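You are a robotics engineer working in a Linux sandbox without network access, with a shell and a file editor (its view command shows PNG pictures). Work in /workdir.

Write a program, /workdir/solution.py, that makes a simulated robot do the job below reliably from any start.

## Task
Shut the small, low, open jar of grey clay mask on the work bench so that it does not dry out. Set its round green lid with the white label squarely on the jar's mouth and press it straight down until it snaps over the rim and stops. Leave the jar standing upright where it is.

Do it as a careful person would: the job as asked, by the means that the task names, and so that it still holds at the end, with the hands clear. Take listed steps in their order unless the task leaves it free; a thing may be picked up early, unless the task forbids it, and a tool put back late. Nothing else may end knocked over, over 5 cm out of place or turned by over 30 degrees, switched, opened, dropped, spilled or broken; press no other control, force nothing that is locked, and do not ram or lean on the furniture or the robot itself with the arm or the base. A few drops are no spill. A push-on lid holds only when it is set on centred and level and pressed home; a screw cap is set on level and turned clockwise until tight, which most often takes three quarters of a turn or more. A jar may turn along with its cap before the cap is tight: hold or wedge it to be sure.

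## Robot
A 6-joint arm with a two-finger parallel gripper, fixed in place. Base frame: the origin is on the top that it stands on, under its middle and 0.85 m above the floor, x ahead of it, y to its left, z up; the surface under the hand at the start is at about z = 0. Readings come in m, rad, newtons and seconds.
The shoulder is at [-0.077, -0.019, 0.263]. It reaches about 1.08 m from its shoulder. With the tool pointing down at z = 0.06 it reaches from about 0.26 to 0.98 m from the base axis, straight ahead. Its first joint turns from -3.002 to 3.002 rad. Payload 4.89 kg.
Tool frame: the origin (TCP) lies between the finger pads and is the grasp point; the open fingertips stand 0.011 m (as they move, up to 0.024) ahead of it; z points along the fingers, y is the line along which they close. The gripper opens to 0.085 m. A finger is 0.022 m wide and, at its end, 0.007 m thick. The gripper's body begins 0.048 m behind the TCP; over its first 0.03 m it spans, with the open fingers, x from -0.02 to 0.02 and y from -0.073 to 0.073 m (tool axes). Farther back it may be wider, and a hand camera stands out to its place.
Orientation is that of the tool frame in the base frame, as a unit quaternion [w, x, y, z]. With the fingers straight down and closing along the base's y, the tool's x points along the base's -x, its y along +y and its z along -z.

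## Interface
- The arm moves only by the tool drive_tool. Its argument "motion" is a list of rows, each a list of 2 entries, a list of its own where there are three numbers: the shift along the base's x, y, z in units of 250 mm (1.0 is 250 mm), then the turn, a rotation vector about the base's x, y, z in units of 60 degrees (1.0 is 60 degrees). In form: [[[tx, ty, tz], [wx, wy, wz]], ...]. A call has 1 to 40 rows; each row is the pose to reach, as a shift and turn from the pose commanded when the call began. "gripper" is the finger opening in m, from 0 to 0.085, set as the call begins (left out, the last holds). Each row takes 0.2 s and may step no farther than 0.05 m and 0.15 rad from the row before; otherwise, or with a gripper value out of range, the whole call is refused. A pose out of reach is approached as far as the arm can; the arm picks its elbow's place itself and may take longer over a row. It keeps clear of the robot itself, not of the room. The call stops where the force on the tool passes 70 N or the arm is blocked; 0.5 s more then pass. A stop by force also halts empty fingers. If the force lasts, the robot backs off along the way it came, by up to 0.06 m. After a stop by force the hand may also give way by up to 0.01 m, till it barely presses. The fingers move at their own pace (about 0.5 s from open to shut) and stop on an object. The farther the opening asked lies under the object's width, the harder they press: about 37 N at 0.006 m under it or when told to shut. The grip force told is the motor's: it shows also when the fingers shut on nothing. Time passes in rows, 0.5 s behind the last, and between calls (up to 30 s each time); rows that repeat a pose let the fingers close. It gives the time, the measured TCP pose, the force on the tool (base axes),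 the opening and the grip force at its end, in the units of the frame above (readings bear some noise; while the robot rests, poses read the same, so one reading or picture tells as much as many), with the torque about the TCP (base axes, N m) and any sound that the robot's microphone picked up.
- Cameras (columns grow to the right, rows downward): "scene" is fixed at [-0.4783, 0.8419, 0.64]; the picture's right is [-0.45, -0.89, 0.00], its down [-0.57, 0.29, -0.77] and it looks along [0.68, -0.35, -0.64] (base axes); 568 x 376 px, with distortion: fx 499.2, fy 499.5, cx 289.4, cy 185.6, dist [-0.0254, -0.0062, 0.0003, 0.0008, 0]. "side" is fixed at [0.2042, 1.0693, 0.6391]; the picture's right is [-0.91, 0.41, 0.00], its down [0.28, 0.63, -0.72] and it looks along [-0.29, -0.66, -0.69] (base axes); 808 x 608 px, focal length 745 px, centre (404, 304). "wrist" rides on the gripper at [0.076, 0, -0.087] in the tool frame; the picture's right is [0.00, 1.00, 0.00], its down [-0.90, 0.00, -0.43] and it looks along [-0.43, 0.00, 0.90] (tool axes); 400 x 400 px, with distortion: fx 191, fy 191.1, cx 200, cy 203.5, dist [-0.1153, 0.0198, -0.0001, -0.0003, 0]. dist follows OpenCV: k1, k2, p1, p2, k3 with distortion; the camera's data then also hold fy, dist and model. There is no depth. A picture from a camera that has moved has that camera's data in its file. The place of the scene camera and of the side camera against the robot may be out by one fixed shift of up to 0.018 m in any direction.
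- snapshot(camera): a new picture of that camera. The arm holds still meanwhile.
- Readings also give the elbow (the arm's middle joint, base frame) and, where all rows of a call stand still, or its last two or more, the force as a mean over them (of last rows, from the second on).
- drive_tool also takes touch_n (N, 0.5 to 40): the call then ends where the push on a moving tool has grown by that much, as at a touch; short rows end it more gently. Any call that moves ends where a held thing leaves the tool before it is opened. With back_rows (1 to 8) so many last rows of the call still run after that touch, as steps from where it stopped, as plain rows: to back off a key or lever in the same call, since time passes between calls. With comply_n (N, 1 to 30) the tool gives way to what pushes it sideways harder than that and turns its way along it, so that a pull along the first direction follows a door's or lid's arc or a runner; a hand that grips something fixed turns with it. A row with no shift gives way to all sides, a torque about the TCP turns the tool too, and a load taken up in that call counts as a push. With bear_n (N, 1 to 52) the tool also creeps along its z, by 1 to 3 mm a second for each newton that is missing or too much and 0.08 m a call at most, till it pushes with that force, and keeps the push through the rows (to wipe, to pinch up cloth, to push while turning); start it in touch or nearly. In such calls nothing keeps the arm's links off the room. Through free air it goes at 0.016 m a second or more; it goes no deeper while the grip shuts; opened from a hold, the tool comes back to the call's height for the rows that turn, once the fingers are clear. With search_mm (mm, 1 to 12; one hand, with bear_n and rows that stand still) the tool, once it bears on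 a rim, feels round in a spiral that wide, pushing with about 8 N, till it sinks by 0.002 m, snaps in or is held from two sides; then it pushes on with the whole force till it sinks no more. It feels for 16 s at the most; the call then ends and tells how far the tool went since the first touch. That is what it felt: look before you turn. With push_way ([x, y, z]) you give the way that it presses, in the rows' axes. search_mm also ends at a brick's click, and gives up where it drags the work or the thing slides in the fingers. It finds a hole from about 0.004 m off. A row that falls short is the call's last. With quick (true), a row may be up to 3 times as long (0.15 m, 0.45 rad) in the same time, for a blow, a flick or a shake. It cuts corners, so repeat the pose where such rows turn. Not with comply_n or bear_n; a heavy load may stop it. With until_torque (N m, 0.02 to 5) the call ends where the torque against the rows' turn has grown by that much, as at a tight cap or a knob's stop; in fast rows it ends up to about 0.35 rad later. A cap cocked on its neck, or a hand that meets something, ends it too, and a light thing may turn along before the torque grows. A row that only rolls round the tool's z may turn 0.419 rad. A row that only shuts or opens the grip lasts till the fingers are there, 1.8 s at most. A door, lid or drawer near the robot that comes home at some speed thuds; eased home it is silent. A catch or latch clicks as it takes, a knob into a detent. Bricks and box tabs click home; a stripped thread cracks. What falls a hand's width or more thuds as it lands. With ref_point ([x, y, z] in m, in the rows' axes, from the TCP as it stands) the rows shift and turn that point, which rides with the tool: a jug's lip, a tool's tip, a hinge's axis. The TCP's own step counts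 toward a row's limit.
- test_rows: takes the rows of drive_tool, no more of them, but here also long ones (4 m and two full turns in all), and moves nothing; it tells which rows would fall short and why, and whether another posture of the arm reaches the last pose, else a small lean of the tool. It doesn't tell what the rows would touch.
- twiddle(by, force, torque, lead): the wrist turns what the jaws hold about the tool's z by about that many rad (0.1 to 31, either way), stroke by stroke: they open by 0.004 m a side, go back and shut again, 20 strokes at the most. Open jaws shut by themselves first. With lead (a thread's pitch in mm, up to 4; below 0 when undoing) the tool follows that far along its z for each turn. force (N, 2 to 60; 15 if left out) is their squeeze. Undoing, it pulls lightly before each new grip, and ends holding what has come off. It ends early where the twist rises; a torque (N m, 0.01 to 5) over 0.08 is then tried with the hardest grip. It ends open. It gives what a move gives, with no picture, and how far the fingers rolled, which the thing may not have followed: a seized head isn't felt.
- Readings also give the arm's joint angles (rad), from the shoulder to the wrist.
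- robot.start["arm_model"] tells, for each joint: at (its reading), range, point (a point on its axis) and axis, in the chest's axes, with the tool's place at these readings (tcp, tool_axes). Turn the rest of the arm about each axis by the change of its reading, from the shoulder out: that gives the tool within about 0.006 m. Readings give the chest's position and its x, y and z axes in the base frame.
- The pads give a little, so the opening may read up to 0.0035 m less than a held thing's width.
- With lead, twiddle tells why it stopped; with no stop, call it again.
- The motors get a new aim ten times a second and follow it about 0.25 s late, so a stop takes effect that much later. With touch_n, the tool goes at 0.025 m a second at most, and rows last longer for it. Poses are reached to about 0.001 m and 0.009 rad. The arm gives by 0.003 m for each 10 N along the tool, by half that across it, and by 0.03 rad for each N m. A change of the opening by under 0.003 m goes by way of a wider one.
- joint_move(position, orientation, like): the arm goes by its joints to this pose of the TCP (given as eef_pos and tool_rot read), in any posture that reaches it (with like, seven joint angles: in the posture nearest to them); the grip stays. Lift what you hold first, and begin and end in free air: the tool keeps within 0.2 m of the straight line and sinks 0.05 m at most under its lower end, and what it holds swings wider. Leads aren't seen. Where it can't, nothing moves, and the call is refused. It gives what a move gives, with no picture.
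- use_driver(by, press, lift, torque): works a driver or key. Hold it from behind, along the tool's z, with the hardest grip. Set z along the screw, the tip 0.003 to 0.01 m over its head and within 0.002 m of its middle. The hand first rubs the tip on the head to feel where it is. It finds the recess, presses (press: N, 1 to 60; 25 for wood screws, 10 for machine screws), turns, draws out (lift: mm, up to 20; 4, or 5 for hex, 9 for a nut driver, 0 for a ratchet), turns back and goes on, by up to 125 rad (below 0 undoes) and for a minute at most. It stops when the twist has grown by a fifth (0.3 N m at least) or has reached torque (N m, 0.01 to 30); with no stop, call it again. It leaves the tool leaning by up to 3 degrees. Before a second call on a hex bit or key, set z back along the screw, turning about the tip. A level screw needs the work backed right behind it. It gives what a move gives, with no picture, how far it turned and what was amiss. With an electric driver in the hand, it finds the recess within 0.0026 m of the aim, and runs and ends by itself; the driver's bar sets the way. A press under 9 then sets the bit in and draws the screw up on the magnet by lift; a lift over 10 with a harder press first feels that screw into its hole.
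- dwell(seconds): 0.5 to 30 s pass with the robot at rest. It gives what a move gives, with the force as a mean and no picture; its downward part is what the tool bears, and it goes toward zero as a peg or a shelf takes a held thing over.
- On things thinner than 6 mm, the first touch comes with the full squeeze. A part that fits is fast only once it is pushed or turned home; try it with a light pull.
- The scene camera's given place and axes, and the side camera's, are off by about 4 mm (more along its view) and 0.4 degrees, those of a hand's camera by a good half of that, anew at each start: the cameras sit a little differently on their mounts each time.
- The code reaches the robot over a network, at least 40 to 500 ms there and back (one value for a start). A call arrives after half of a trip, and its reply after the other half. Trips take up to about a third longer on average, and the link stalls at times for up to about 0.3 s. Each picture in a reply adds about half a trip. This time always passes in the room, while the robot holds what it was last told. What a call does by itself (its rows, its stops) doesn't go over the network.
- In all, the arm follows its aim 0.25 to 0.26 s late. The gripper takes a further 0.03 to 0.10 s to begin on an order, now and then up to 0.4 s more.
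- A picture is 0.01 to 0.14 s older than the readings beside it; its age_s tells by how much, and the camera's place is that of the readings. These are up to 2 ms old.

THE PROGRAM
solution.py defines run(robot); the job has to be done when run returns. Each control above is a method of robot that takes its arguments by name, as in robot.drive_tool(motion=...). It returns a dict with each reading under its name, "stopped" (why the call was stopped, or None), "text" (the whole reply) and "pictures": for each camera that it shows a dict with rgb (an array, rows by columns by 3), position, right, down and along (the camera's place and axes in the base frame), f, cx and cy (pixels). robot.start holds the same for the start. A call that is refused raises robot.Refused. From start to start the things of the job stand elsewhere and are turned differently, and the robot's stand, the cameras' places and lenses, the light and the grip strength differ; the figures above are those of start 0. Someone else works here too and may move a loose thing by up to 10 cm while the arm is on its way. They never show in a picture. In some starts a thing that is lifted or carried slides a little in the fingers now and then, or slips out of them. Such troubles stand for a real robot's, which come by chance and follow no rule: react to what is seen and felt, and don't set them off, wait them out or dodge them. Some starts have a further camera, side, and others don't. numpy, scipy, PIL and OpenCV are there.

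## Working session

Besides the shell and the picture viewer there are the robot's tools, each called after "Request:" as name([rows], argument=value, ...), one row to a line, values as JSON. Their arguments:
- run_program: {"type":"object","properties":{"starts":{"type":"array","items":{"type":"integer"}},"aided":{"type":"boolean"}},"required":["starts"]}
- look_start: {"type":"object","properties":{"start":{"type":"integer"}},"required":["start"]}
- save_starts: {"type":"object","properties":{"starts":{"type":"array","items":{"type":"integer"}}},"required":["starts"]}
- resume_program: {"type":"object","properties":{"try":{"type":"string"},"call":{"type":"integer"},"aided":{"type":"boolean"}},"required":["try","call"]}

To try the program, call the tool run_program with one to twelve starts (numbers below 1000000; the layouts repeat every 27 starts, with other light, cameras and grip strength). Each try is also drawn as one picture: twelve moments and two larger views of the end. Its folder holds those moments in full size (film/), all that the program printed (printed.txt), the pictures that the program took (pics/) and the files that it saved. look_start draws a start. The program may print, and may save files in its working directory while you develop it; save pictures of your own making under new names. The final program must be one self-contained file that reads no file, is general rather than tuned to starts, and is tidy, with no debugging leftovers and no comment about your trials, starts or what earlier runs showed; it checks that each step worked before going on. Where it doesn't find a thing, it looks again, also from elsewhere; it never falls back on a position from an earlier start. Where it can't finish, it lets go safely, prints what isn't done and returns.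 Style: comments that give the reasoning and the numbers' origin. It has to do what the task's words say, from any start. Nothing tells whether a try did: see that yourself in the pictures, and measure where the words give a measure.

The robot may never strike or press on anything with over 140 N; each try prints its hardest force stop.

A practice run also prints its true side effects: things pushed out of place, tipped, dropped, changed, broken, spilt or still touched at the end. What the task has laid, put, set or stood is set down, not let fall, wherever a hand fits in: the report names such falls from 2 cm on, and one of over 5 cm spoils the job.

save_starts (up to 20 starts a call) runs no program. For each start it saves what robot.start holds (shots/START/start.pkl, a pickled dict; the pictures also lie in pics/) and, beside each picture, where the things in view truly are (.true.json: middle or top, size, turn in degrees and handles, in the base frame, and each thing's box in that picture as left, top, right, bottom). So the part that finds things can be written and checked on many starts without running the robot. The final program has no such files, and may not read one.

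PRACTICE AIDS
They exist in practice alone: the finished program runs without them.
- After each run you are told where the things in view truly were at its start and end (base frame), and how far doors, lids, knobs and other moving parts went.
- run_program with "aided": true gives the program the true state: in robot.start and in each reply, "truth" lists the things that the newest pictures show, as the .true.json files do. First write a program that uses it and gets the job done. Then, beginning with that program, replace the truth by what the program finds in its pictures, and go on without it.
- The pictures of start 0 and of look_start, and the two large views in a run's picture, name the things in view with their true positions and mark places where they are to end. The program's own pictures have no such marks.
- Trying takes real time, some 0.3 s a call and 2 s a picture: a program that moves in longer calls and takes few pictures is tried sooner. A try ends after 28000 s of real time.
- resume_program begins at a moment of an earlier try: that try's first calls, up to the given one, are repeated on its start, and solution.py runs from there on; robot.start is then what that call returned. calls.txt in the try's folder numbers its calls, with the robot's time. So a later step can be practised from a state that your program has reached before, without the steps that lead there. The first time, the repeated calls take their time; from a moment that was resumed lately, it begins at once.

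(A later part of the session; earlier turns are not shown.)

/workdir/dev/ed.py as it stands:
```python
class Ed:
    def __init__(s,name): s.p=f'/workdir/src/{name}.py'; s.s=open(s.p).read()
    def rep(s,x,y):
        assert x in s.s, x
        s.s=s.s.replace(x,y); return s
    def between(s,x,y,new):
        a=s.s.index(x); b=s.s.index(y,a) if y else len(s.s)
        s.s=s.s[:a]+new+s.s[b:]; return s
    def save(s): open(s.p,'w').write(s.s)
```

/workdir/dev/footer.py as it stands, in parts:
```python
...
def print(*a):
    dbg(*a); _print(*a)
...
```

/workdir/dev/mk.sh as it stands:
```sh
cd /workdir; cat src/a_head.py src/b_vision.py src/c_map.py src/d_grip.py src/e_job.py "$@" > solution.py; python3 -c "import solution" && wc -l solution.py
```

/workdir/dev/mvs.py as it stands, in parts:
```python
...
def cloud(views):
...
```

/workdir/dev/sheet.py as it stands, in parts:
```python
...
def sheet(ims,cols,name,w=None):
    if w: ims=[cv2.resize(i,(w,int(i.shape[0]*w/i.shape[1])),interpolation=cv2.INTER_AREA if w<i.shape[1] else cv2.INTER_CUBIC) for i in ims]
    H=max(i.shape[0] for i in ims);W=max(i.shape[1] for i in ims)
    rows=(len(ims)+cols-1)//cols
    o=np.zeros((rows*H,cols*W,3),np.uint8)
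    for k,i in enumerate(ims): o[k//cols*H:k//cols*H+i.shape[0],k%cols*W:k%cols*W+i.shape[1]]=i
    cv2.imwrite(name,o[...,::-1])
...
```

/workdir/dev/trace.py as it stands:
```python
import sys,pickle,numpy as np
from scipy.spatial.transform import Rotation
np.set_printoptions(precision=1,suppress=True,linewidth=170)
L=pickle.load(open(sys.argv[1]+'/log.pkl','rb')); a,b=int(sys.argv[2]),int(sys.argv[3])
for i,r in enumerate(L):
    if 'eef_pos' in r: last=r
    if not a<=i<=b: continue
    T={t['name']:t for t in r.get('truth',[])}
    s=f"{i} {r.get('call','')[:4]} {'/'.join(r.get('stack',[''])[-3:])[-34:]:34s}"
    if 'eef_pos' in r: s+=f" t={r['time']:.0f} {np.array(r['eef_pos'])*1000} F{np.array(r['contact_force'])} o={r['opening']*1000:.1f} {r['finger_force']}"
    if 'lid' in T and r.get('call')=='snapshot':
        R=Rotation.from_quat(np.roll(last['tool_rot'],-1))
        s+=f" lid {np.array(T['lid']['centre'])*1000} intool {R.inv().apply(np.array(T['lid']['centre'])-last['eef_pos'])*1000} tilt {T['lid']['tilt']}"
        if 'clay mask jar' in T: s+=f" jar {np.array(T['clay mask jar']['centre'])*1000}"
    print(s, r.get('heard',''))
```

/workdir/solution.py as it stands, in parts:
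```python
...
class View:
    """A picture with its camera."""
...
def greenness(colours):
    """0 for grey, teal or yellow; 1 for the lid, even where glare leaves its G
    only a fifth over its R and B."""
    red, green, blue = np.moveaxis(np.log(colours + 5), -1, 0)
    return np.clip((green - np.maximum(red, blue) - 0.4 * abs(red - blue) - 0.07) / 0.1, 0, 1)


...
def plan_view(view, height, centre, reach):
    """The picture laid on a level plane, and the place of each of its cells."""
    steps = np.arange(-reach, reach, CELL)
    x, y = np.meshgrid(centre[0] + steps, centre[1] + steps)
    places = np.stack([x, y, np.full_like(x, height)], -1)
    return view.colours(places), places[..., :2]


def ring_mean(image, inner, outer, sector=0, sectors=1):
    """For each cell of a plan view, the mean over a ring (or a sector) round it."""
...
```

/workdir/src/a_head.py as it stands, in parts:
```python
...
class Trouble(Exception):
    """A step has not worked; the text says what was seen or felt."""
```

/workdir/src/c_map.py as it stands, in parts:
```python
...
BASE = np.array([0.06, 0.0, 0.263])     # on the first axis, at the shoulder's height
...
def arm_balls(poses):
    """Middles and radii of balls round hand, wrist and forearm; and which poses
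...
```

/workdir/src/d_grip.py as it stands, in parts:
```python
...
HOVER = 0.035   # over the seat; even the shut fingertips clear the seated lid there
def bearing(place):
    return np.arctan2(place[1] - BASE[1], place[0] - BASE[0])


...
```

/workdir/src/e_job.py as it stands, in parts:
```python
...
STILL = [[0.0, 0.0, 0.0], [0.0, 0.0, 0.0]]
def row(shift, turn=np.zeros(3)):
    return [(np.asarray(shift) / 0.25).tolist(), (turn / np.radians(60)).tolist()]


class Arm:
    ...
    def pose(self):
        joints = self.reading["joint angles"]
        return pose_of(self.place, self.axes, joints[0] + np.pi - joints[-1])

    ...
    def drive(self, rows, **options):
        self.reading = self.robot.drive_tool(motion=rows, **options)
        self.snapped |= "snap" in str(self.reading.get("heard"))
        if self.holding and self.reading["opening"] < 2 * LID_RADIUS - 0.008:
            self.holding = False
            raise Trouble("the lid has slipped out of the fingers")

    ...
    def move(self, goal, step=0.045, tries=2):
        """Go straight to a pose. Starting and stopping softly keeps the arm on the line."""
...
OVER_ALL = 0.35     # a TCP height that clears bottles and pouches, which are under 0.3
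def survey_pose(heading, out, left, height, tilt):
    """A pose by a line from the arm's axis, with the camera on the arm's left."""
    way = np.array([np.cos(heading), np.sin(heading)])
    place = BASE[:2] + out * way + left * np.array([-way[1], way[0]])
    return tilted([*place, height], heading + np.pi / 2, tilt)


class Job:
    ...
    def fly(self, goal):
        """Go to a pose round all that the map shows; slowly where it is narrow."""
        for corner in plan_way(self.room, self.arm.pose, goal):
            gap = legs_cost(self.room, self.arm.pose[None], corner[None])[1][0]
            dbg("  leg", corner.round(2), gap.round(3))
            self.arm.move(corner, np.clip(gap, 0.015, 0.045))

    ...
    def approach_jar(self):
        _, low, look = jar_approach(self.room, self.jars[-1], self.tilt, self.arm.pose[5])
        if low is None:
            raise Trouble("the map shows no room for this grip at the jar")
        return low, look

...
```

Request:
run_program(starts=[0], aided=true)

```text
start 0: the program ran to its end; ended at 5 s after 64 calls; force stops 0; side effects: none; picture: runs/015_start0/film.png
truly, at the start (base frame, m): clay mask jar middle [0.04, 0.659, 0.025], turned -40.0 degrees
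truly, at the end (base frame, m): clay mask jar middle [0.04, 0.659, 0.025], turned -40.0 degrees
would fall short: row 30, 31, 32, 33, 34, 35 (row 30: the arm would meet the robot's body; short by 0.01 m and 0.0 rad; another posture of the arm reaches the last pose)
dict_keys(['stopped', 'text', 'would fall short', 'truth'])
```

```bash
cd /workdir && python3 - <<'EOF'
import pickle,re,numpy as np,solution as S
out=pickle.load(open('runs/015_start0/probe.pkl','rb'))
print(repr(out[20][4]['would fall short']))
line={}
for h,z,poses,t,r in out:
    m=re.search(r'would fall short: row (\d+)',t)
    if not m: s='none'
    else:
        k=int(m.group(1))-1; p=poses[k].copy(); p[5]=np.pi
        b,_,_=S.arm_balls(p[None]); el=b[0,-1]
        s=f"{np.hypot(p[0]-.06,p[1]):.2f} el({el[0]:.2f},{el[1]:.2f},{el[2]:.2f}) {re.search(r'row [0-9]+: ([^;]*)',t).group(1)[-6:]}"
    line.setdefault(round(h,1),[]).append(s)
for h,v in line.items(): print(h,' | '.join(v))
EOF
```

```text
"row 30, 31, 32, 33, 34, 35 (row 30: the arm would meet the robot's body; short by 0.01 m and 0.0 rad; another posture of the arm reaches the last pose)"
-0.6 0.26 el(0.06,0.02,0.69) s body | none | none | none
-0.4 0.26 el(0.05,0.02,0.69) s body | none | none | none
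-0.2 0.26 el(0.05,0.02,0.69) s body | none | none | none
0.0 0.26 el(0.05,0.02,0.69) s body | none | none | none
0.2 0.26 el(0.04,0.01,0.69) s body | none | none | none
0.4 0.26 el(0.04,0.01,0.69) s body | none | none | none
0.6 0.26 el(0.04,0.01,0.69) s body | none | none | none
0.8 0.26 el(0.04,0.00,0.69) s body | none | none | none
1.0 0.26 el(0.04,-0.00,0.69) s body | none | 0.35 el(-0.08,-0.09,0.66) s body | 0.36 el(-0.07,-0.08,0.66) s body
1.2 0.26 el(0.04,-0.01,0.69) s body | 0.34 el(-0.04,-0.09,0.66) s body | 0.38 el(-0.03,-0.09,0.67) s body | 0.39 el(-0.03,-0.09,0.67) s body
1.4 0.26 el(0.04,-0.01,0.69) s body | 0.35 el(-0.01,-0.10,0.67) s body | 0.38 el(-0.01,-0.11,0.67) s body | 0.39 el(-0.01,-0.10,0.67) s body
1.6 0.26 el(0.04,-0.01,0.69) s body | 0.34 el(0.00,-0.13,0.66) s body | 0.38 el(0.01,-0.12,0.67) s body | 0.38 el(0.01,-0.13,0.67) s body
1.8 0.26 el(0.05,-0.02,0.69) s body | 0.32 el(0.02,-0.16,0.65) s body | 0.33 el(0.02,-0.18,0.64) s body | 0.33 el(0.02,-0.18,0.64) s body
2.0 0.26 el(0.05,-0.02,0.69) s body | none | none | none
2.2 0.26 el(0.05,-0.02,0.69) s body | none | none | none
2.4 0.26 el(0.06,-0.02,0.69) s body | none | none | none
```

```bash
cd /workdir && python3 - <<'EOF'
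import pickle,glob,numpy as np
seen=set()
for f in sorted(glob.glob('runs/01[034]*/cloud.pkl')):
    P,eye,lids,jars=pickle.load(open(f,'rb')); H=P[P[:,2]>0.40]
    from scipy.spatial import cKDTree
    if len(H): H=H[cKDTree(H).query_ball_point(H,0.01,return_length=True)>=15]
    s=pickle.load(open(f.replace('cloud','log'),'rb'))[0]
    print(f[5:-10], np.round(s['eef_pos'],2), 'lid',lids[0][:2].round(2), 'high', len(H), (np.percentile(H,1,0).round(2),np.percentile(H,99,0).round(2)) if len(H) else '')
EOF
python3 - <<'EOF'
import pickle,glob,numpy as np
P=[]
for f in sorted(glob.glob('/workdir/shots/*/start.pkl')):
    s=pickle.load(open(f,'rb')); P.append([int(f.split('/')[-2]),*s['eef_pos']])
P=np.array(P); print(P[P[:,1].argsort()][-12:].round(2).tolist())
EOF
```

```text
010_start10 [0.33 0.2  0.33] lid [0.02 0.77] high 20470 (array([0.41, 0.06, 0.4 ], dtype=float32), array([0.62, 1.11, 0.48], dtype=float32))
010_start17 [-0.06  0.61  0.28] lid [0.02 0.77] high 19681 (array([0.41, 0.05, 0.4 ], dtype=float32), array([0.62, 1.07, 0.48], dtype=float32))
010_start2 [0.32 0.35 0.23] lid [0.02 0.77] high 20207 (array([0.41, 0.04, 0.4 ], dtype=float32), array([0.61, 1.1 , 0.48], dtype=float32))
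010_start23 [-0.2   0.54  0.28] lid [0.02 0.78] high 19660 (array([0.41, 0.05, 0.4 ], dtype=float32), array([0.61, 1.19, 0.48], dtype=float32))
010_start26 [-0.11  0.62  0.26] lid [0.02 0.82] high 19683 (array([0.41, 0.09, 0.4 ], dtype=float32), array([0.62, 1.12, 0.48], dtype=float32))
010_start28 [0.17 0.52 0.31] lid [0.02 0.87] high 18522 (array([0.41, 0.13, 0.4 ], dtype=float32), array([0.62, 1.17, 0.48], dtype=float32))
013_start11 [-0.14  0.49  0.3 ] lid [0.02 0.81] high 18994 (array([0.41, 0.1 , 0.4 ], dtype=float32), array([0.62, 1.11, 0.48], dtype=float32))
013_start13 [-0.1   0.54  0.31] lid [0.02 0.81] high 19110 (array([0.41, 0.08, 0.4 ], dtype=float32), array([0.62, 1.17, 0.48], dtype=float32))
013_start14 [0.31 0.47 0.26] lid [0.02 0.87] high 20491 (array([0.41, 0.13, 0.4 ], dtype=float32), array([0.62, 1.17, 0.48], dtype=float32))
013_start16 [0.14 0.55 0.28] lid [0.02 0.77] high 22830 (array([0.41, 0.04, 0.4 ], dtype=float32), array([0.61, 1.1 , 0.48], dtype=float32))
013_start18 [0.08 0.57 0.32] lid [0.02 0.82] high 19699 (array([0.4 , 0.09, 0.4 ], dtype=float32), array([0.61, 1.11, 0.48], dtype=float32))
013_start19 [-0.19  0.43  0.29] lid [0.01 0.82] high 21207 (array([0.4 , 0.09, 0.4 ], dtype=float32), array([0.62, 1.12, 0.48], dtype=float32))
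013_start20 [0.33 0.34 0.26] lid [0.02 0.77] high 14667 (array([0.41, 0.03, 0.4 ], dtype=float32), array([0.63, 1.4 , 0.48], dtype=float32))
013_start21 [0.07 0.58 0.26] lid [0.02 0.77] high 19300 (array([0.41, 0.04, 0.4 ], dtype=float32), array([0.62, 1.09, 0.48], dtype=float32))
013_start22 [0.06 0.43 0.24] lid [0.02 0.82] high 19481 (array([0.41, 0.08, 0.4 ], dtype=float32), array([0.62, 1.13, 0.48], dtype=float32))
013_start24 [0.32 0.36 0.24] lid [0.03 0.82] high 19186 (array([0.41, 0.08, 0.4 ], dtype=float32), array([0.62, 1.12, 0.48], dtype=float32))
013_start25 [0.33 0.31 0.23] lid [0.02 0.77] high 21916 (array([0.41, 0.05, 0.4 ], dtype=float32), array([0.62, 1.12, 0.48], dtype=float32))
013_start6 [-0.21  0.38  0.27] lid [0.01 0.82] high 21636 (array([0.41, 0.08, 0.4 ], dtype=float32), array([0.62, 1.12, 0.48], dtype=float32))
014_start1001 [0.18 0.44 0.31] lid [0.02 0.77] high 21169 (array([0.41, 0.05, 0.4 ], dtype=float32), array([0.61, 1.11, 0.48], dtype=float32))
014_start1002 [-0.15  0.57  0.31] lid [0.02 0.82] high 19283 (array([0.4 , 0.09, 0.4 ], dtype=float32), array([0.62, 1.11, 0.48], dtype=float32))
014_start1003 [0.   0.64 0.23] lid [0.02 0.87] high 16778 (array([0.41, 0.12, 0.4 ], dtype=float32), array([0.62, 1.37, 0.48], dtype=float32))
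014_start1004 [-0.29  0.54  0.26] lid [0.02 0.81] high 17098 (array([0.41, 0.08, 0.4 ], dtype=float32), array([0.62, 1.13, 0.48], dtype=float32))
014_start1005 [-0.25  0.57  0.23] lid [0.01 0.83] high 16688 (array([0.41, 0.08, 0.4 ], dtype=float32), array([0.62, 1.11, 0.48], dtype=float32))
014_start1006 [0.34 0.28 0.24] lid [ 0.62 -0.02] high 13065 (array([ 0.13, -0.62,  0.4 ], dtype=float32), array([ 1.24, -0.41,  0.47], dtype=float32))
014_start1008 [-0.03  0.64  0.27] lid [0.02 0.77] high 21193 (array([0.41, 0.03, 0.4 ], dtype=float32), array([0.62, 1.25, 0.48], dtype=float32))
014_start1009 [-0.05  0.47  0.3 ] lid [0.02 0.77] high 20152 (array([0.41, 0.03, 0.4 ], dtype=float32), array([0.62, 1.19, 0.48], dtype=float32))
014_start1010 [0.37 0.31 0.29] lid [0.01 0.82] high 19389 (array([0.41, 0.09, 0.4 ], dtype=float32), array([0.62, 1.14, 0.48], dtype=float32))
014_start1011 [0.33 0.34 0.33] lid [0.02 0.87] high 19202 (array([0.41, 0.13, 0.4 ], dtype=float32), array([0.62, 1.16, 0.48], dtype=float32))
014_start1012 [-0.29  0.56  0.28] lid [0.02 0.82] high 18651 (array([0.41, 0.08, 0.4 ], dtype=float32), array([0.62, 1.16, 0.48], dtype=float32))
[[27.0, 0.26, 0.5, 0.27], [15.0, 0.31, 0.47, 0.24], [14.0, 0.31, 0.47, 0.26], [24.0, 0.32, 0.36, 0.24], [2.0, 0.32, 0.35, 0.23], [20.0, 0.33, 0.34, 0.26], [37.0, 0.33, 0.2, 0.25], [25.0, 0.33, 0.31, 0.23], [10.0, 0.33, 0.2, 0.33], [7.0, 0.34, -0.33, 0.29], [12.0, 0.35, 0.36, 0.31], [34.0, 0.58, 0.15, 0.31]]
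```

```bash
cd /workdir && python3 - <<'EOF'
import pickle
out=pickle.load(open('runs/015_start0/probe.pkl','rb'))
print(out[21][4]['would fall short'], '|', out[21][3])
EOF
cat > /tmp/e4.py <<'EOF'
import sys,re; sys.path.insert(0,'dev')
from ed import Ed
e=Ed('e_job')
e.rep('''        # What hangs over the bench is not known yet, so draw in a little while rising.
        heading, out = bearing(arm.place), np.linalg.norm((arm.place - BASE)[:2])
        high = survey_pose(heading, out - 0.04 * (out > 0.38), 0.0, OVER_ALL, 0.0)
        arm.move(np.r_[high[:3], arm.pose[3:]])
''','''        # What hangs over the bench is not known yet, so draw in a little while rising,
        # unless that leans the elbow back into the robot's body.
        heading, out = bearing(arm.place), np.linalg.norm((arm.place - BASE)[:2])
        for change in np.arange(-0.04 * (out > 0.38), 0.1, 0.02):
            high = survey_pose(heading, out + change, 0.0, OVER_ALL, 0.0)[:3]
            if arm.reaches(high):
                break
        arm.move(np.r_[high, arm.pose[3:]])
''')
e.rep('''    def grip(self, opening):''','''    def reaches(self, place):
        """Whether the hand gets there as it is turned now."""
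        return "row" not in self.robot.test_rows(motion=[row(place - self.place)])["would fall short"]

    def grip(self, opening):''')
e.rep('''        heading = max(bearing(place) for place in self.lids[-1:] + self.jars[-1:])
''','''        heading = max(bearing(place) for place in self.lids[:1] + self.jars[:1])
''')
e.save()
Ed('c_map').rep("leans back by 0.4 meets","leans back by 0.28 meets").rep("rise < np.pi / 2 + 0.33","rise < np.pi / 2 + 0.25").save()
EOF
python3 /tmp/e4.py
```

```text
Traceback (most recent call last):
  File "<stdin>", line 3, in <module>
KeyError: 'would fall short'
```

```bash
cd /workdir && python3 - <<'EOF'
import pickle,sys
out=pickle.load(open('runs/015_start0/probe.pkl','rb'))
print({k:v for k,v in out[21][4].items() if k!='truth'})
sys.path.insert(0,'dev')
from ed import Ed
Ed('e_job').rep('''        return "row" not in self.robot.test_rows(motion=[row(place - self.place)])["would fall short"]''','''        return "would fall short" not in self.robot.test_rows(motion=[row(place - self.place)])''').save()
EOF
sh dev/mk.sh dev/footer.py; for d in runs/014_start1003 runs/014_start1008 runs/010_start26; do python3 dev/trace.py $d 44 52 | cut -c1-170; done
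```

```text
{'stopped': None, 'text': 'every row is in reach', 'every row is in reach': ''}
1141 solution.py
44 snap attempt/pick_up/view               lid [ 20. 870.   5.] intool [-0.9 -0.2 12.4] tilt 0 jar [ -9. 555.  25.] 
45 driv pick_up/move/drive                 t=65 [ 20.  870.4  82.1] F[-1.3 -0.6  0.2] o=71.3 21.0 
46 driv fly/move/drive                     t=69 [ 39.3 678.6  90.2] F[ 0.5  0.3 -1.1] o=0.0 14.9 
47 driv let_go/grip/drive                  t=71 [ 39.2 678.7  90.2] F[ 0.1 -0.1 -0.2] o=85.0 0.1 
48 driv let_go/move/drive                  t=72 [ 40.1 679.4  95.1] F[ 0.1  0.6 -0.8] o=85.0 0.2 
49 snap look_again/views/view              lid [ 13. 783.   5.] intool [  3.8 107.   90.1] tilt 0 jar [ -9. 555.  25.] 
50 snap look_again/views/view              lid [ 13. 783.   5.] intool [  3.8 107.   90.1] tilt 0 jar [ -9. 555.  25.] 
51 snap look_again/views/view              lid [ 13. 783.   5.] intool [  3.8 107.   90.1] tilt 0 jar [ -9. 555.  25.] 
52 driv fly/move/drive                     t=76 [ 11.1 782.8 115.5] F[-0.8 -1.1  0.3] o=84.7 0.1 
44 snap attempt/pick_up/view               lid [ 21. 769.   5.] intool [ 0.5  0.3 11.1] tilt 1 jar [371. 641.  25.] 
45 driv pick_up/move/drive                 t=81 [ 22.8 770.5  79.9] F[ 0.1 -0.4  0.1] o=70.7 22.8 
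46 driv fly/move/drive                     t=86 [ 96.7 847.6 127.3] F[-0.7 -0.2  0.4] o=70.7 22.9 
47 driv fly/move/drive                     t=89 [266.7 916.4 161.1] F[ 0.5 -0.2  0.3] o=70.7 21.8 
48 driv fly/move/drive                     t=91 [361.  866.3 177.9] F[ 0.5 -0.2 -0.1] o=0.0 16.1 
49 driv let_go/grip/drive                  t=94 [359.9 867.5 177.8] F[-0.8  0.2  0.2] o=85.1 0.1 
50 driv let_go/move/drive                  t=95 [359.9 867.5 177.8] F[-0.1 -0.5 -1.1] o=85.1 0.0 
51 snap look_again/views/view              lid [305. 906.   5.] intool [105.8   7.5 152. ] tilt 0 jar [371. 641.  25.] 
52 snap look_again/views/view              lid [305. 906.   5.] intool [105.8   7.5 152. ] tilt 0 jar [371. 641.  25.] 
44 snap attempt/pick_up/view               lid [ 20. 821.   5.] intool [ 2.6  0.1 13.5] tilt 0 jar [158. 588.  25.] 
45 driv pick_up/move/drive                 t=73 [ 18.2 821.8  77.6] F[-0.1  0.1  0.3] o=71.3 35.9 
46 driv fly/move/drive                     t=77 [129.7 635.9 153.5] F[-0.6  0.2  0.4] o=0.2 29.1 
47 driv let_go/grip/drive                  t=79 [129.1 635.9 153.1] F[-0.2 -0.7  0.5] o=85.1 0.0 
48 driv let_go/move/drive                  t=80 [129.1 635.9 153.1] F[0.3 0.1 0.1] o=85.1 0.0 
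49 snap look_again/views/view              lid [ 70. 733.   5.] intool [ 60.4 107.1 140.5] tilt 0 jar [158. 588.  25.] 
50 snap look_again/views/view              lid [ 70. 733.   5.] intool [ 60.4 107.1 140.5] tilt 0 jar [158. 588.  25.] 
51 snap look_again/views/view              lid [ 70. 733.   5.] intool [ 60.4 107.1 140.5] tilt 0 jar [158. 588.  25.] 
52 driv fly/move/drive                     t=86 [ 51.3 738.2 117.6] F[-0.7  1.  -0.2] o=85.1 0.1 
```

```bash
cd /workdir && cat > dev/drop.py <<'EOF'
_go = Job.go_to_jar
_N = [0]
def _go2(s):
    rng = np.random.default_rng(int(abs(REC.start['eef_pos'][0]) * 1e4) + _N[0])
    if _N[0] >= 3: return _go(s)
    _N[0] += 1
    low, look = s.approach_jar()
    s.fly(look)
    way = np.append(s.spot[:2] - s.jars[-1], 0); way /= np.linalg.norm(way)
    d = rng.uniform(0.015, 0.062)
    goal = s.arm.pose; goal[:2] = low[:2]; goal[2] = low[2] + HOVER; goal[:3] += way * d
    s.arm.move(goal)
    s.arm.holding = False
    s.arm.drive([STILL] * 5, gripper=0.085)
    r = REC.snapshot(camera='scene')
    t = [t for t in r['truth'] if t['name'] == 'lid' and t['centre'][2] < 0.3]
    print('DROP %.3f' % d, [(np.round(np.array(x['centre']) - [*s.jars[-1], 0], 3), x['tilt']) for x in t])
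    raise Trouble('dropped')
Job.go_to_jar = _go2
EOF
sh dev/mk.sh dev/footer.py dev/drop.py
```

```text
1160 solution.py
```

Request:
run_program(starts=[1007,1004,1003,1012,16,22], aided=true)

```text
start 1007: the program ran to its end; ended at 140 s after 88 calls; force stops 0; side effects: none; picture: runs/016_start1007/film.png
truly, at the start (base frame, m): clay mask jar middle [0.128, 0.467, 0.025], turned 40.0 degrees; measuring jug middle [0.29, 0.38, 0.073], turned -120.0 degrees; open refill pouch middle [0.25, 0.57, 0.126], turned 82.0 degrees; plastic tumbler middle [0.47, 0.52, 0.046], turned -90.0 degrees; spray nozzle middle [0.24, 0.752, 0.27], turned to 90.0 degrees (shut 0.0, open 90.0); trigger middle [0.24, 0.767, 0.238], turned to -0.0 degrees (shut 0.0, open 19.0); bottle brush middle [0.175, 0.05, 0.032], turned -88.0 degrees; washing up bowl middle [0.4, 0.05, 0.075], turned -90.0 degrees; spray head middle [0.24, 0.8, 0.149], turned -90.0 degrees
truly, at the end (base frame, m): clay mask jar middle [0.128, 0.467, 0.025], turned 40.0 degrees; lid middle [0.114, 0.505, 0.033], turned -106.0 degrees; open refill pouch middle [0.25, 0.57, 0.126], turned 82.0 degrees; measuring jug middle [0.29, 0.38, 0.073], turned -120.0 degrees; middle bench drawer middle [0.071, 0.63, -0.138], slid to 0.0 (shut 0.0, open 0.34); plastic tumbler middle [0.47, 0.52, 0.046], turned -90.0 degrees; spray nozzle middle [0.24, 0.752, 0.27], turned to 90.0 degrees (shut 0.0, open 90.0); trigger middle [0.24, 0.767, 0.238], turned to -0.0 degrees (shut 0.0, open 19.0); spray bottle middle [0.24, 0.8, 0.119], turned -90.0 degrees; spray head middle [0.24, 0.8, 0.149], turned -90.0 degrees; bottle brush middle [0.175, 0.05, 0.032], turned -88.0 degrees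; oil vial middle [0.515, 0.7, 0.029], turned -90.0 degrees; right bench drawer middle [0.071, 0.103, -0.138], slid to 0.0 (shut 0.0, open 0.34)
truly, parts that move: spray nozzle turns from 0 (shut) to 90 (open) degrees: 90 at the start, 90 to 90 on the way, 90 at the end; trigger turns from 0 (shut) to 19 (open) degrees: -0 at the start, -0 to -0 on the way, -0 at the end; shower gel bottle flip lid turns from 0 (shut) to 150 (open) degrees: -0 at the start, -0 to -0 on the way, -0 at the end; junior shampoo bottle flip lid turns from 0 (shut) to 150 (open) degrees: -0 at the start, -0 to -0 on the way, -0 at the end; middle bench drawer slides from 0 (shut) to 340 (open) mm: 0 at the start, 0 to 0 on the way, 0 at the end; left bench drawer slides from 0 (shut) to 340 (open) mm: 0 at the start, 0 to 0 on the way, 0 at the end; right bench drawer slides from 0 (shut) to 340 (open) mm: 0 at the start, 0 to 0 on the way, 0 at the end
DROP 0.044 [(array([-0.012,  0.039,  0.033]), 57)]
Trouble: dropped.
Trouble: the lid is not where it was last seen.
Trouble: the lid is not where it was last seen.
Trouble: the lid is not where it was last seen.
Trouble: the lid is not where it was last seen.
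Trouble: the map shows no room for the hand at the lid or at the jar.
Not done: the lid is not pressed home on the jar.

start 1004: the program ran to its end; ended at 154 s after 109 calls; force stops 0; side effects: none; picture: runs/016_start1004/film.png
truly, at the start (base frame, m): clay mask jar middle [0.048, 0.501, 0.025], turned -177.0 degrees
truly, at the end (base frame, m): clay mask jar middle [0.048, 0.501, 0.025], turned -177.0 degrees; lid middle [0.037, 0.549, 0.03], turned -108.0 degrees; open refill pouch middle [0.25, 0.57, 0.126], turned 82.0 degrees; middle bench drawer middle [0.072, 0.63, -0.138], slid to 0.0 (shut 0.0, open 0.34); measuring jug middle [0.29, 0.38, 0.073], turned -120.0 degrees; spray bottle middle [0.24, 0.8, 0.119], turned -90.0 degrees; trigger middle [0.24, 0.766, 0.238], turned to -0.0 degrees (shut 0.0, open 19.0); spray nozzle middle [0.24, 0.752, 0.27], turned to 90.0 degrees (shut 0.0, open 90.0); spray head middle [0.24, 0.799, 0.149], turned -90.0 degrees; vial cap middle [0.369, 0.7, 0.054], turned -90.0 degrees; oil vial middle [0.369, 0.7, 0.029], turned -90.0 degrees; plastic tumbler middle [0.47, 0.52, 0.046], turned -90.0 degrees
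truly, parts that move: spray nozzle turns from 0 (shut) to 90 (open) degrees: 90 at the start, 90 to 90 on the way, 90 at the end; trigger turns from 0 (shut) to 19 (open) degrees: -0 at the start, -0 to -0 on the way, -0 at the end; shower gel bottle flip lid turns from 0 (shut) to 150 (open) degrees: -0 at the start, -0 to -0 on the way, -0 at the end; junior shampoo bottle flip lid turns from 0 (shut) to 150 (open) degrees: -0 at the start, -0 to -0 on the way, -0 at the end; middle bench drawer slides from 0 (shut) to 340 (open) mm: 0 at the start, 0 to 0 on the way, 0 at the end; right bench drawer slides from 0 (shut) to 340 (open) mm: 0 at the start, 0 to 0 on the way, 0 at the end
DROP 0.019 [(array([-0.011,  0.05 ,  0.03 ]), 49)]
Trouble: dropped.
Trouble: the lid is not where it was last seen.
Trouble: the lid is not where it was last seen.
Trouble: the lid is not where it was last seen.
Trouble: the lid is not where it was last seen.
Trouble: the lid is not where it was last seen.
Not done: the lid is not pressed home on the jar.

start 1003: the program ran to its end; ended at 359 s after 242 calls; force stops 0; side effects: none; picture: runs/016_start1003/film.png
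truly, at the start (base frame, m): clay mask jar middle [-0.009, 0.555, 0.025], turned -155.0 degrees; open refill pouch middle [0.25, 0.62, 0.126], turned 82.0 degrees; spray nozzle middle [0.24, 0.802, 0.27], turned to 90.0 degrees (shut 0.0, open 90.0); trigger middle [0.24, 0.816, 0.238], turned to -0.0 degrees (shut 0.0, open 19.0); spray head middle [0.24, 0.849, 0.149], turned -90.0 degrees; lid middle [0.02, 0.87, 0.005], turned -90.0 degrees; spray bottle middle [0.24, 0.85, 0.119], turned -90.0 degrees; middle bench drawer middle [0.072, 0.68, -0.138], slid to 0.0 (shut 0.0, open 0.34); measuring jug middle [0.29, 0.43, 0.073], turned -120.0 degrees
truly, at the end (base frame, m): clay mask jar middle [-0.009, 0.555, 0.025], turned -155.0 degrees; spray nozzle middle [0.24, 0.802, 0.27], turned to 90.0 degrees (shut 0.0, open 90.0); trigger middle [0.24, 0.816, 0.238], turned to -0.0 degrees (shut 0.0, open 19.0); spray head middle [0.24, 0.849, 0.149], turned -90.0 degrees; lid middle [0.002, 0.657, 0.005], turned 79.0 degrees; open refill pouch middle [0.25, 0.62, 0.126], turned 82.0 degrees; spray bottle middle [0.24, 0.85, 0.119], turned -90.0 degrees
truly, parts that move: spray nozzle turns from 0 (shut) to 90 (open) degrees: 90 at the start, 90 to 90 on the way, 90 at the end; trigger turns from 0 (shut) to 19 (open) degrees: -0 at the start, -0 to -0 on the way, -0 at the end; middle bench drawer slides from 0 (shut) to 340 (open) mm: 0 at the start, 0 to 0 on the way, 0 at the end; left bench drawer slides from 0 (shut) to 340 (open) mm: 0 at the start, 0 to 0 on the way, 0 at the end
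DROP 0.028 [(array([0.014, 0.102, 0.005]), 180)]
Trouble: dropped.
Trouble: the lid is nowhere to be seen.
Trouble: the lid is nowhere to be seen.
Trouble: the lid is nowhere to be seen.
Trouble: the lid is nowhere to be seen.
Trouble: the lid is nowhere to be seen.
Not done: the lid is not pressed home on the jar.

start 1012: the program ran to its end; ended at 357 s after 243 calls; force stops 0; side effects: none; picture: runs/016_start1012/film.png
truly, at the start (base frame, m): clay mask jar middle [0.115, 0.48, 0.025], turned 160.0 degrees
truly, at the end (base frame, m): clay mask jar middle [0.115, 0.48, 0.025], turned 160.0 degrees; spray nozzle middle [0.24, 0.752, 0.27], turned to 90.0 degrees (shut 0.0, open 90.0); trigger middle [0.24, 0.766, 0.238], turned to -0.0 degrees (shut 0.0, open 19.0); spray head middle [0.24, 0.799, 0.149], turned -90.0 degrees; open refill pouch middle [0.25, 0.57, 0.126], turned 82.0 degrees; lid middle [0.093, 0.559, 0.005], turned 114.0 degrees; spray bottle middle [0.24, 0.8, 0.119], turned -90.0 degrees
truly, parts that move: spray nozzle turns from 0 (shut) to 90 (open) degrees: 90 at the start, 90 to 90 on the way, 90 at the end; trigger turns from 0 (shut) to 19 (open) degrees: -0 at the start, -0 to -0 on the way, -0 at the end; shower gel bottle flip lid turns from 0 (shut) to 150 (open) degrees: -0 at the start, -0 to -0 on the way, -0 at the end; junior shampoo bottle flip lid turns from 0 (shut) to 150 (open) degrees: -0 at the start, -0 to -0 on the way, -0 at the end
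DROP 0.032 [(array([-0.022,  0.082,  0.005]), 180)]
Trouble: dropped.
Trouble: the lid is nowhere to be seen.
Trouble: the lid is nowhere to be seen.
Trouble: the lid is nowhere to be seen.
Trouble: the lid is nowhere to be seen.
Trouble: the lid is nowhere to be seen.
Not done: the lid is not pressed home on the jar.

start 16: the program ran to its end; ended at 388 s after 255 calls; force stops 0; side effects: none; picture: runs/016_start16/film.png
truly, at the start (base frame, m): clay mask jar middle [0.039, 0.467, 0.025], turned 24.0 degrees; spray nozzle middle [0.24, 0.702, 0.27], turned to 90.0 degrees (shut 0.0, open 90.0); trigger middle [0.24, 0.716, 0.238], turned to -0.0 degrees (shut 0.0, open 19.0); open refill pouch middle [0.25, 0.52, 0.126], turned 82.0 degrees; spray head middle [0.24, 0.749, 0.149], turned -90.0 degrees; spray bottle middle [0.24, 0.75, 0.119], turned -90.0 degrees; vial cap middle [0.361, 0.65, 0.054], turned -90.0 degrees; measuring jug middle [0.29, 0.33, 0.073], turned -120.0 degrees; oil vial middle [0.361, 0.65, 0.029], turned -90.0 degrees; lid middle [0.02, 0.77, 0.005], turned -90.0 degrees; plastic tumbler middle [0.47, 0.47, 0.046], turned -90.0 degrees; middle bench drawer middle [0.072, 0.58, -0.138], slid to 0.0 (shut 0.0, open 0.34)
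truly, at the end (base frame, m): clay mask jar middle [0.039, 0.467, 0.025], turned 24.0 degrees; spray nozzle middle [0.24, 0.702, 0.27], turned to 90.0 degrees (shut 0.0, open 90.0); trigger middle [0.24, 0.716, 0.238], turned to -0.0 degrees (shut 0.0, open 19.0); spray head middle [0.24, 0.749, 0.149], turned -90.0 degrees; spray bottle middle [0.24, 0.75, 0.119], turned -90.0 degrees; open refill pouch middle [0.25, 0.52, 0.126], turned 82.0 degrees; lid middle [0.023, 0.561, 0.005], turned 118.0 degrees; vial cap middle [0.361, 0.65, 0.054], turned -90.0 degrees
truly, parts that move: spray nozzle turns from 0 (shut) to 90 (open) degrees: 90 at the start, 90 to 90 on the way, 90 at the end; trigger turns from 0 (shut) to 19 (open) degrees: -0 at the start, -0 to -0 on the way, -0 at the end; middle bench drawer slides from 0 (shut) to 340 (open) mm: 0 at the start, 0 to 0 on the way, 0 at the end; shower gel bottle flip lid turns from 0 (shut) to 150 (open) degrees: -0 at the start, -0 to -0 on the way, -0 at the end; junior shampoo bottle flip lid turns from 0 (shut) to 150 (open) degrees: -0 at the start, -0 to -0 on the way, -0 at the end; left bench drawer slides from 0 (shut) to 340 (open) mm: 0 at the start, 0 to 0 on the way, 0 at the end
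DROP 0.031 [(array([-0.013,  0.096,  0.005]), 180)]
Trouble: dropped.
Trouble: the lid is nowhere to be seen.
Trouble: the lid is not where it was last seen.
Trouble: the lid is nowhere to be seen.
Trouble: the lid is nowhere to be seen.
Trouble: the lid is nowhere to be seen.
Not done: the lid is not pressed home on the jar.

start 22: the program ran to its end; ended at 385 s after 244 calls; force stops 0; side effects: none; picture: runs/016_start22/film.png
truly, at the start (base frame, m): clay mask jar middle [0.009, 0.608, 0.025], turned -30.0 degrees; open refill pouch middle [0.25, 0.57, 0.126], turned 82.0 degrees; measuring jug middle [0.29, 0.38, 0.073], turned -120.0 degrees; spray nozzle middle [0.24, 0.752, 0.27], turned to 90.0 degrees (shut 0.0, open 90.0); trigger middle [0.24, 0.766, 0.238], turned to -0.0 degrees (shut 0.0, open 19.0); spray head middle [0.24, 0.799, 0.149], turned -90.0 degrees; middle bench drawer middle [0.072, 0.63, -0.138], slid to 0.0 (shut 0.0, open 0.34); bottle brush middle [0.175, 0.05, 0.032], turned -88.0 degrees; spray bottle middle [0.24, 0.8, 0.119], turned -90.0 degrees
truly, at the end (base frame, m): clay mask jar middle [0.009, 0.608, 0.025], turned -30.0 degrees; spray nozzle middle [0.24, 0.752, 0.27], turned to 90.0 degrees (shut 0.0, open 90.0); trigger middle [0.24, 0.766, 0.238], turned to -0.0 degrees (shut 0.0, open 19.0); spray head middle [0.24, 0.799, 0.149], turned -90.0 degrees; lid middle [0.006, 0.714, 0.005], turned 100.0 degrees; open refill pouch middle [0.25, 0.57, 0.126], turned 82.0 degrees; spray bottle middle [0.24, 0.8, 0.119], turned -90.0 degrees
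truly, parts that move: spray nozzle turns from 0 (shut) to 90 (open) degrees: 90 at the start, 90 to 90 on the way, 90 at the end; trigger turns from 0 (shut) to 19 (open) degrees: -0 at the start, -0 to -0 on the way, -0 at the end; middle bench drawer slides from 0 (shut) to 340 (open) mm: 0 at the start, 0 to 0 on the way, 0 at the end; shower gel bottle flip lid turns from 0 (shut) to 150 (open) degrees: -0 at the start, -0 to -0 on the way, -0 at the end; left bench drawer slides from 0 (shut) to 340 (open) mm: 0 at the start, 0 to 0 on the way, 0 at the end
DROP 0.035 [(array([-0.   ,  0.107,  0.005]), 180)]
Trouble: dropped.
Trouble: the lid is nowhere to be seen.
Trouble: the lid is nowhere to be seen.
Trouble: the lid is nowhere to be seen.
Trouble: the lid is nowhere to be seen.
Trouble: the lid is nowhere to be seen.
Not done: the lid is not pressed home on the jar.
```

```bash
cd /workdir && ls runs | tail -7 && cat dev/sheet.py && python3 - <<'EOF'
import sys,pickle,numpy as np,cv2
sys.path.insert(0,'dev')
from sheet import sheet
ims=[]
for d in ('016_start1007','016_start1004','016_start1003','016_start1012','016_start16','016_start22'):
    L=pickle.load(open(f'runs/{d}/log.pkl','rb'))
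    k=[i for i,r in enumerate(L) if 'look_again' in r.get('stack',[]) and 'wrist' in r.get('pictures',{})][0]
    im=L[k]['pictures']['wrist']['rgb']; ims.append(np.ascontiguousarray(im))
    print(d,k,[t for t in L[k]['truth'] if t['name']=='lid'][:1])
sheet(ims,3,'dev/w.png')
EOF
```

```text
015_start0
016_start1003
016_start1004
016_start1007
016_start1012
016_start16
016_start22
import pickle,cv2,numpy as np,sys
def sheet(ims,cols,name,w=None):
    if w: ims=[cv2.resize(i,(w,int(i.shape[0]*w/i.shape[1])),interpolation=cv2.INTER_AREA if w<i.shape[1] else cv2.INTER_CUBIC) for i in ims]
    H=max(i.shape[0] for i in ims);W=max(i.shape[1] for i in ims)
    rows=(len(ims)+cols-1)//cols
    o=np.zeros((rows*H,cols*W,3),np.uint8)
    for k,i in enumerate(ims): o[k//cols*H:k//cols*H+i.shape[0],k%cols*W:k%cols*W+i.shape[1]]=i
    cv2.imwrite(name,o[...,::-1])
if __name__=='__main__':
  for a,b in((0,12),(12,24),(24,36)):
    ims=[]
    for i in range(a,b):
        s=pickle.load(open(f'shots/{i}/start.pkl','rb'))
        im=s['pictures']['scene']['rgb'].copy(); cv2.putText(im,str(i),(5,25),0,0.9,(255,255,0),2); ims.append(im)
    sheet(ims,3,f'dev/scene{a}.png')
016_start1007 56 [{'name': 'lid', 'centre': [0.114, 0.505, 0.033], 'size': [0.072, 0.072, 0.01], 'yaw': -106.0, 'tilt': 57, 'foot_top_z': [-0.009, 0.075]}]
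016_start1004 56 [{'name': 'lid', 'centre': [0.037, 0.549, 0.03], 'size': [0.072, 0.072, 0.01], 'yaw': -108.0, 'tilt': 49, 'foot_top_z': [-0.008, 0.069]}]
016_start1003 54 [{'name': 'lid', 'centre': [0.002, 0.657, 0.005], 'size': [0.072, 0.072, 0.01], 'yaw': 79.0, 'tilt': 180, 'foot_top_z': [0.0, 0.01]}]
016_start1012 55 [{'name': 'lid', 'centre': [0.093, 0.559, 0.005], 'size': [0.072, 0.072, 0.01], 'yaw': 114.0, 'tilt': 180, 'foot_top_z': [0.0, 0.01]}]
016_start16 56 [{'name': 'lid', 'centre': [0.023, 0.561, 0.005], 'size': [0.072, 0.072, 0.01], 'yaw': 118.0, 'tilt': 180, 'foot_top_z': [0.0, 0.01]}]
016_start22 56 [{'name': 'lid', 'centre': [0.006, 0.714, 0.005], 'size': [0.072, 0.072, 0.01], 'yaw': 100.0, 'tilt': 180, 'foot_top_z': [0.0, 0.01]}]
```

View /workdir/dev/w.png

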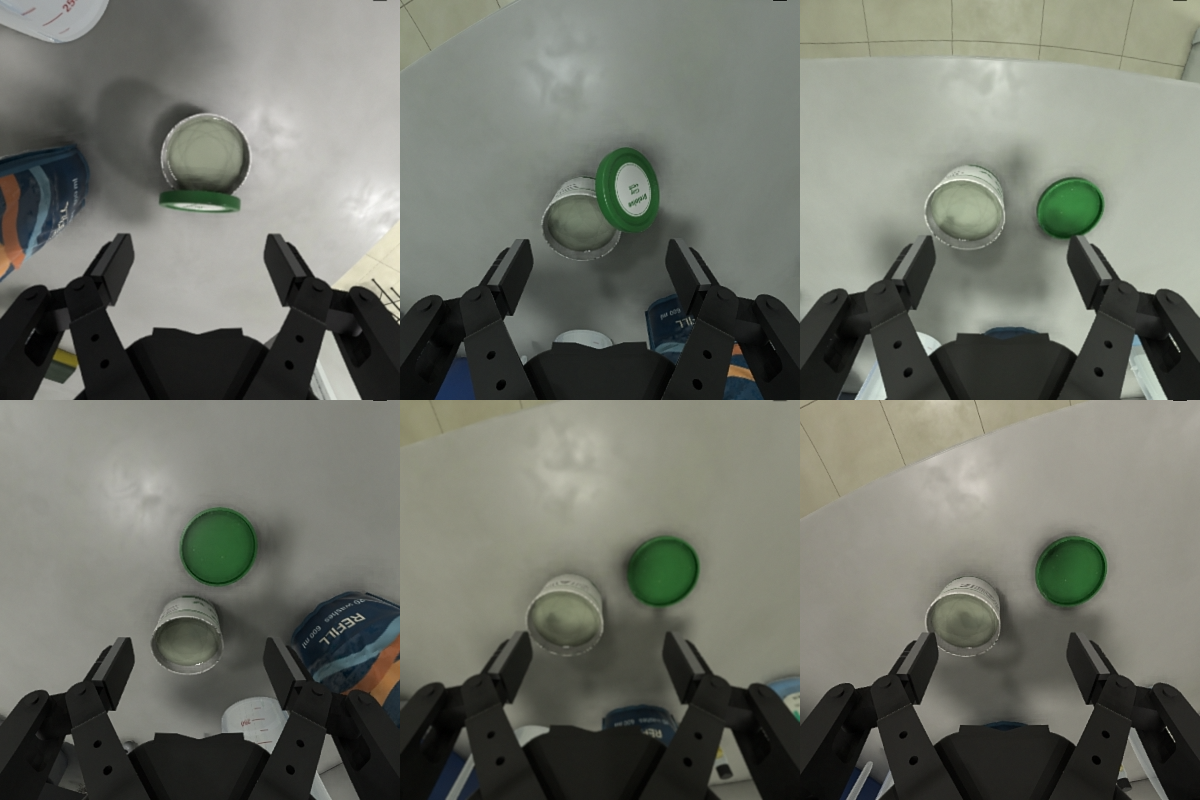

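```bash
cd /workdir && cat > dev/t_green.py <<'EOF'
import sys,pickle,glob,numpy as np
sys.path.insert(0,'.')
import solution as S
def green_scores(colours):
    green = S.greenness(colours)
    return np.sqrt(np.maximum(1.5 * S.ring_mean(green, 0, 0.036) - 6 * S.ring_mean(green, 0.06, 0.075), 0))
for f in sorted(glob.glob('runs/016*/log.pkl'))+sorted(glob.glob('runs/014*/log.pkl')):
    L=pickle.load(open(f,'rb')); out=[]; lid=None; n=0
    T=[[t['centre'] for t in r.get('truth',[]) if t['name']=='lid' and t['centre'][2]<0.3] for r in L]
    false=[]; good=[]
    for i,r in enumerate(L[:90]):
        st=r.get('stack',[])
        if not (i==0 or 'look_again' in st or 'survey' in st): continue
        for cam,p in r.get('pictures',{}).items():
            near=[t[0] for t in T[i:]+T[:i][::-1] if t]
            if not near: continue
            v=S.View(p,cam=='wrist'); c,pl=S.plan_view(v,0.02,(0,0),1.05); s=green_scores(c); s[np.linalg.norm(pl,axis=-1)>1.05]=0
            d=np.linalg.norm(pl-np.array(near[0][:2]),axis=-1)
            if s[d>0.12].max()>0.45: k=np.unravel_index(np.where(d>0.12,s,0).argmax(),s.shape); false.append((cam[:2],round(float(s[k]),2),pl[k].round(2).tolist()))
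            if 'look_again' in st and 'survey' not in st and len(good)<3: good.append((cam[:2],round(float(s[d<0.06].max()),2)))
    print(f[5:-8],good,len(false),sorted(false,key=lambda x:-x[1])[:2])
EOF
python3 dev/t_green.py
```

```text
016_start1003 [('sc', 1.21), ('wr', 1.19), ('si', 1.17)] 37 [('wr', 0.97, [0.2, 1.03]), ('wr', 0.97, [0.2, 1.03])]
016_start1004 [('sc', 0.77), ('wr', 0.95), ('si', 0.47)] 11 [('wr', 0.78, [0.21, 0.99]), ('wr', 0.7, [0.22, 0.99])]
016_start1007 [('sc', 0.78), ('wr', 0.69), ('si', 0.72)] 9 [('wr', 0.65, [0.21, 0.99]), ('wr', 0.63, [0.21, 0.99])]
016_start1012 [('sc', 1.2), ('wr', 1.15), ('si', 0.85)] 16 [('wr', 0.7, [0.22, 0.99]), ('wr', 0.69, [0.21, 0.99])]
016_start16 [('sc', 1.2), ('wr', 1.16), ('si', 1.21)] 33 [('wr', 0.79, [0.59, 0.71]), ('wr', 0.79, [0.72, 0.64])]
016_start22 [('sc', 1.22), ('wr', 1.16), ('si', 1.21)] 7 [('sc', 0.65, [0.23, 1.01]), ('sc', 0.64, [0.23, 1.01])]
014_start1001 [] 4 [('si', 0.91, [0.22, 0.94]), ('si', 0.91, [0.22, 0.94])]
014_start1002 [] 9 [('wr', 0.68, [0.21, 0.99]), ('wr', 0.66, [0.21, 1.01])]
014_start1003 [('sc', 0.98), ('wr', 0.99), ('si', 0.94)] 21 [('wr', 0.98, [0.2, 1.03]), ('wr', 0.95, [0.2, 1.03])]
014_start1004 [] 10 [('wr', 0.74, [0.22, 0.99]), ('wr', 0.72, [0.22, 0.99])]
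014_start1005 [] 8 [('wr', 0.84, [0.21, 0.99]), ('wr', 0.82, [0.21, 0.99])]
014_start1006 [] 17 [('si', 1.2, [0.8, -0.23]), ('si', 1.18, [0.8, -0.23])]
014_start1007 [] 0 []
014_start1008 [('sc', 0.0), ('wr', 0.88), ('si', 0.7)] 21 [('si', 1.0, [0.23, 0.95]), ('si', 1.0, [0.23, 0.95])]
014_start1009 [] 13 [('sc', 0.75, [0.23, 0.95]), ('sc', 0.74, [0.23, 0.95])]
014_start1010 [] 10 [('wr', 0.62, [0.21, 0.99]), ('wr', 0.59, [0.21, 0.99])]
014_start1011 [] 2 [('wr', 0.51, [0.91, -0.07]), ('wr', 0.48, [0.2, 1.03])]
014_start1012 [] 8 [('wr', 0.67, [0.22, 0.99]), ('wr', 0.66, [0.22, 0.99])]
```

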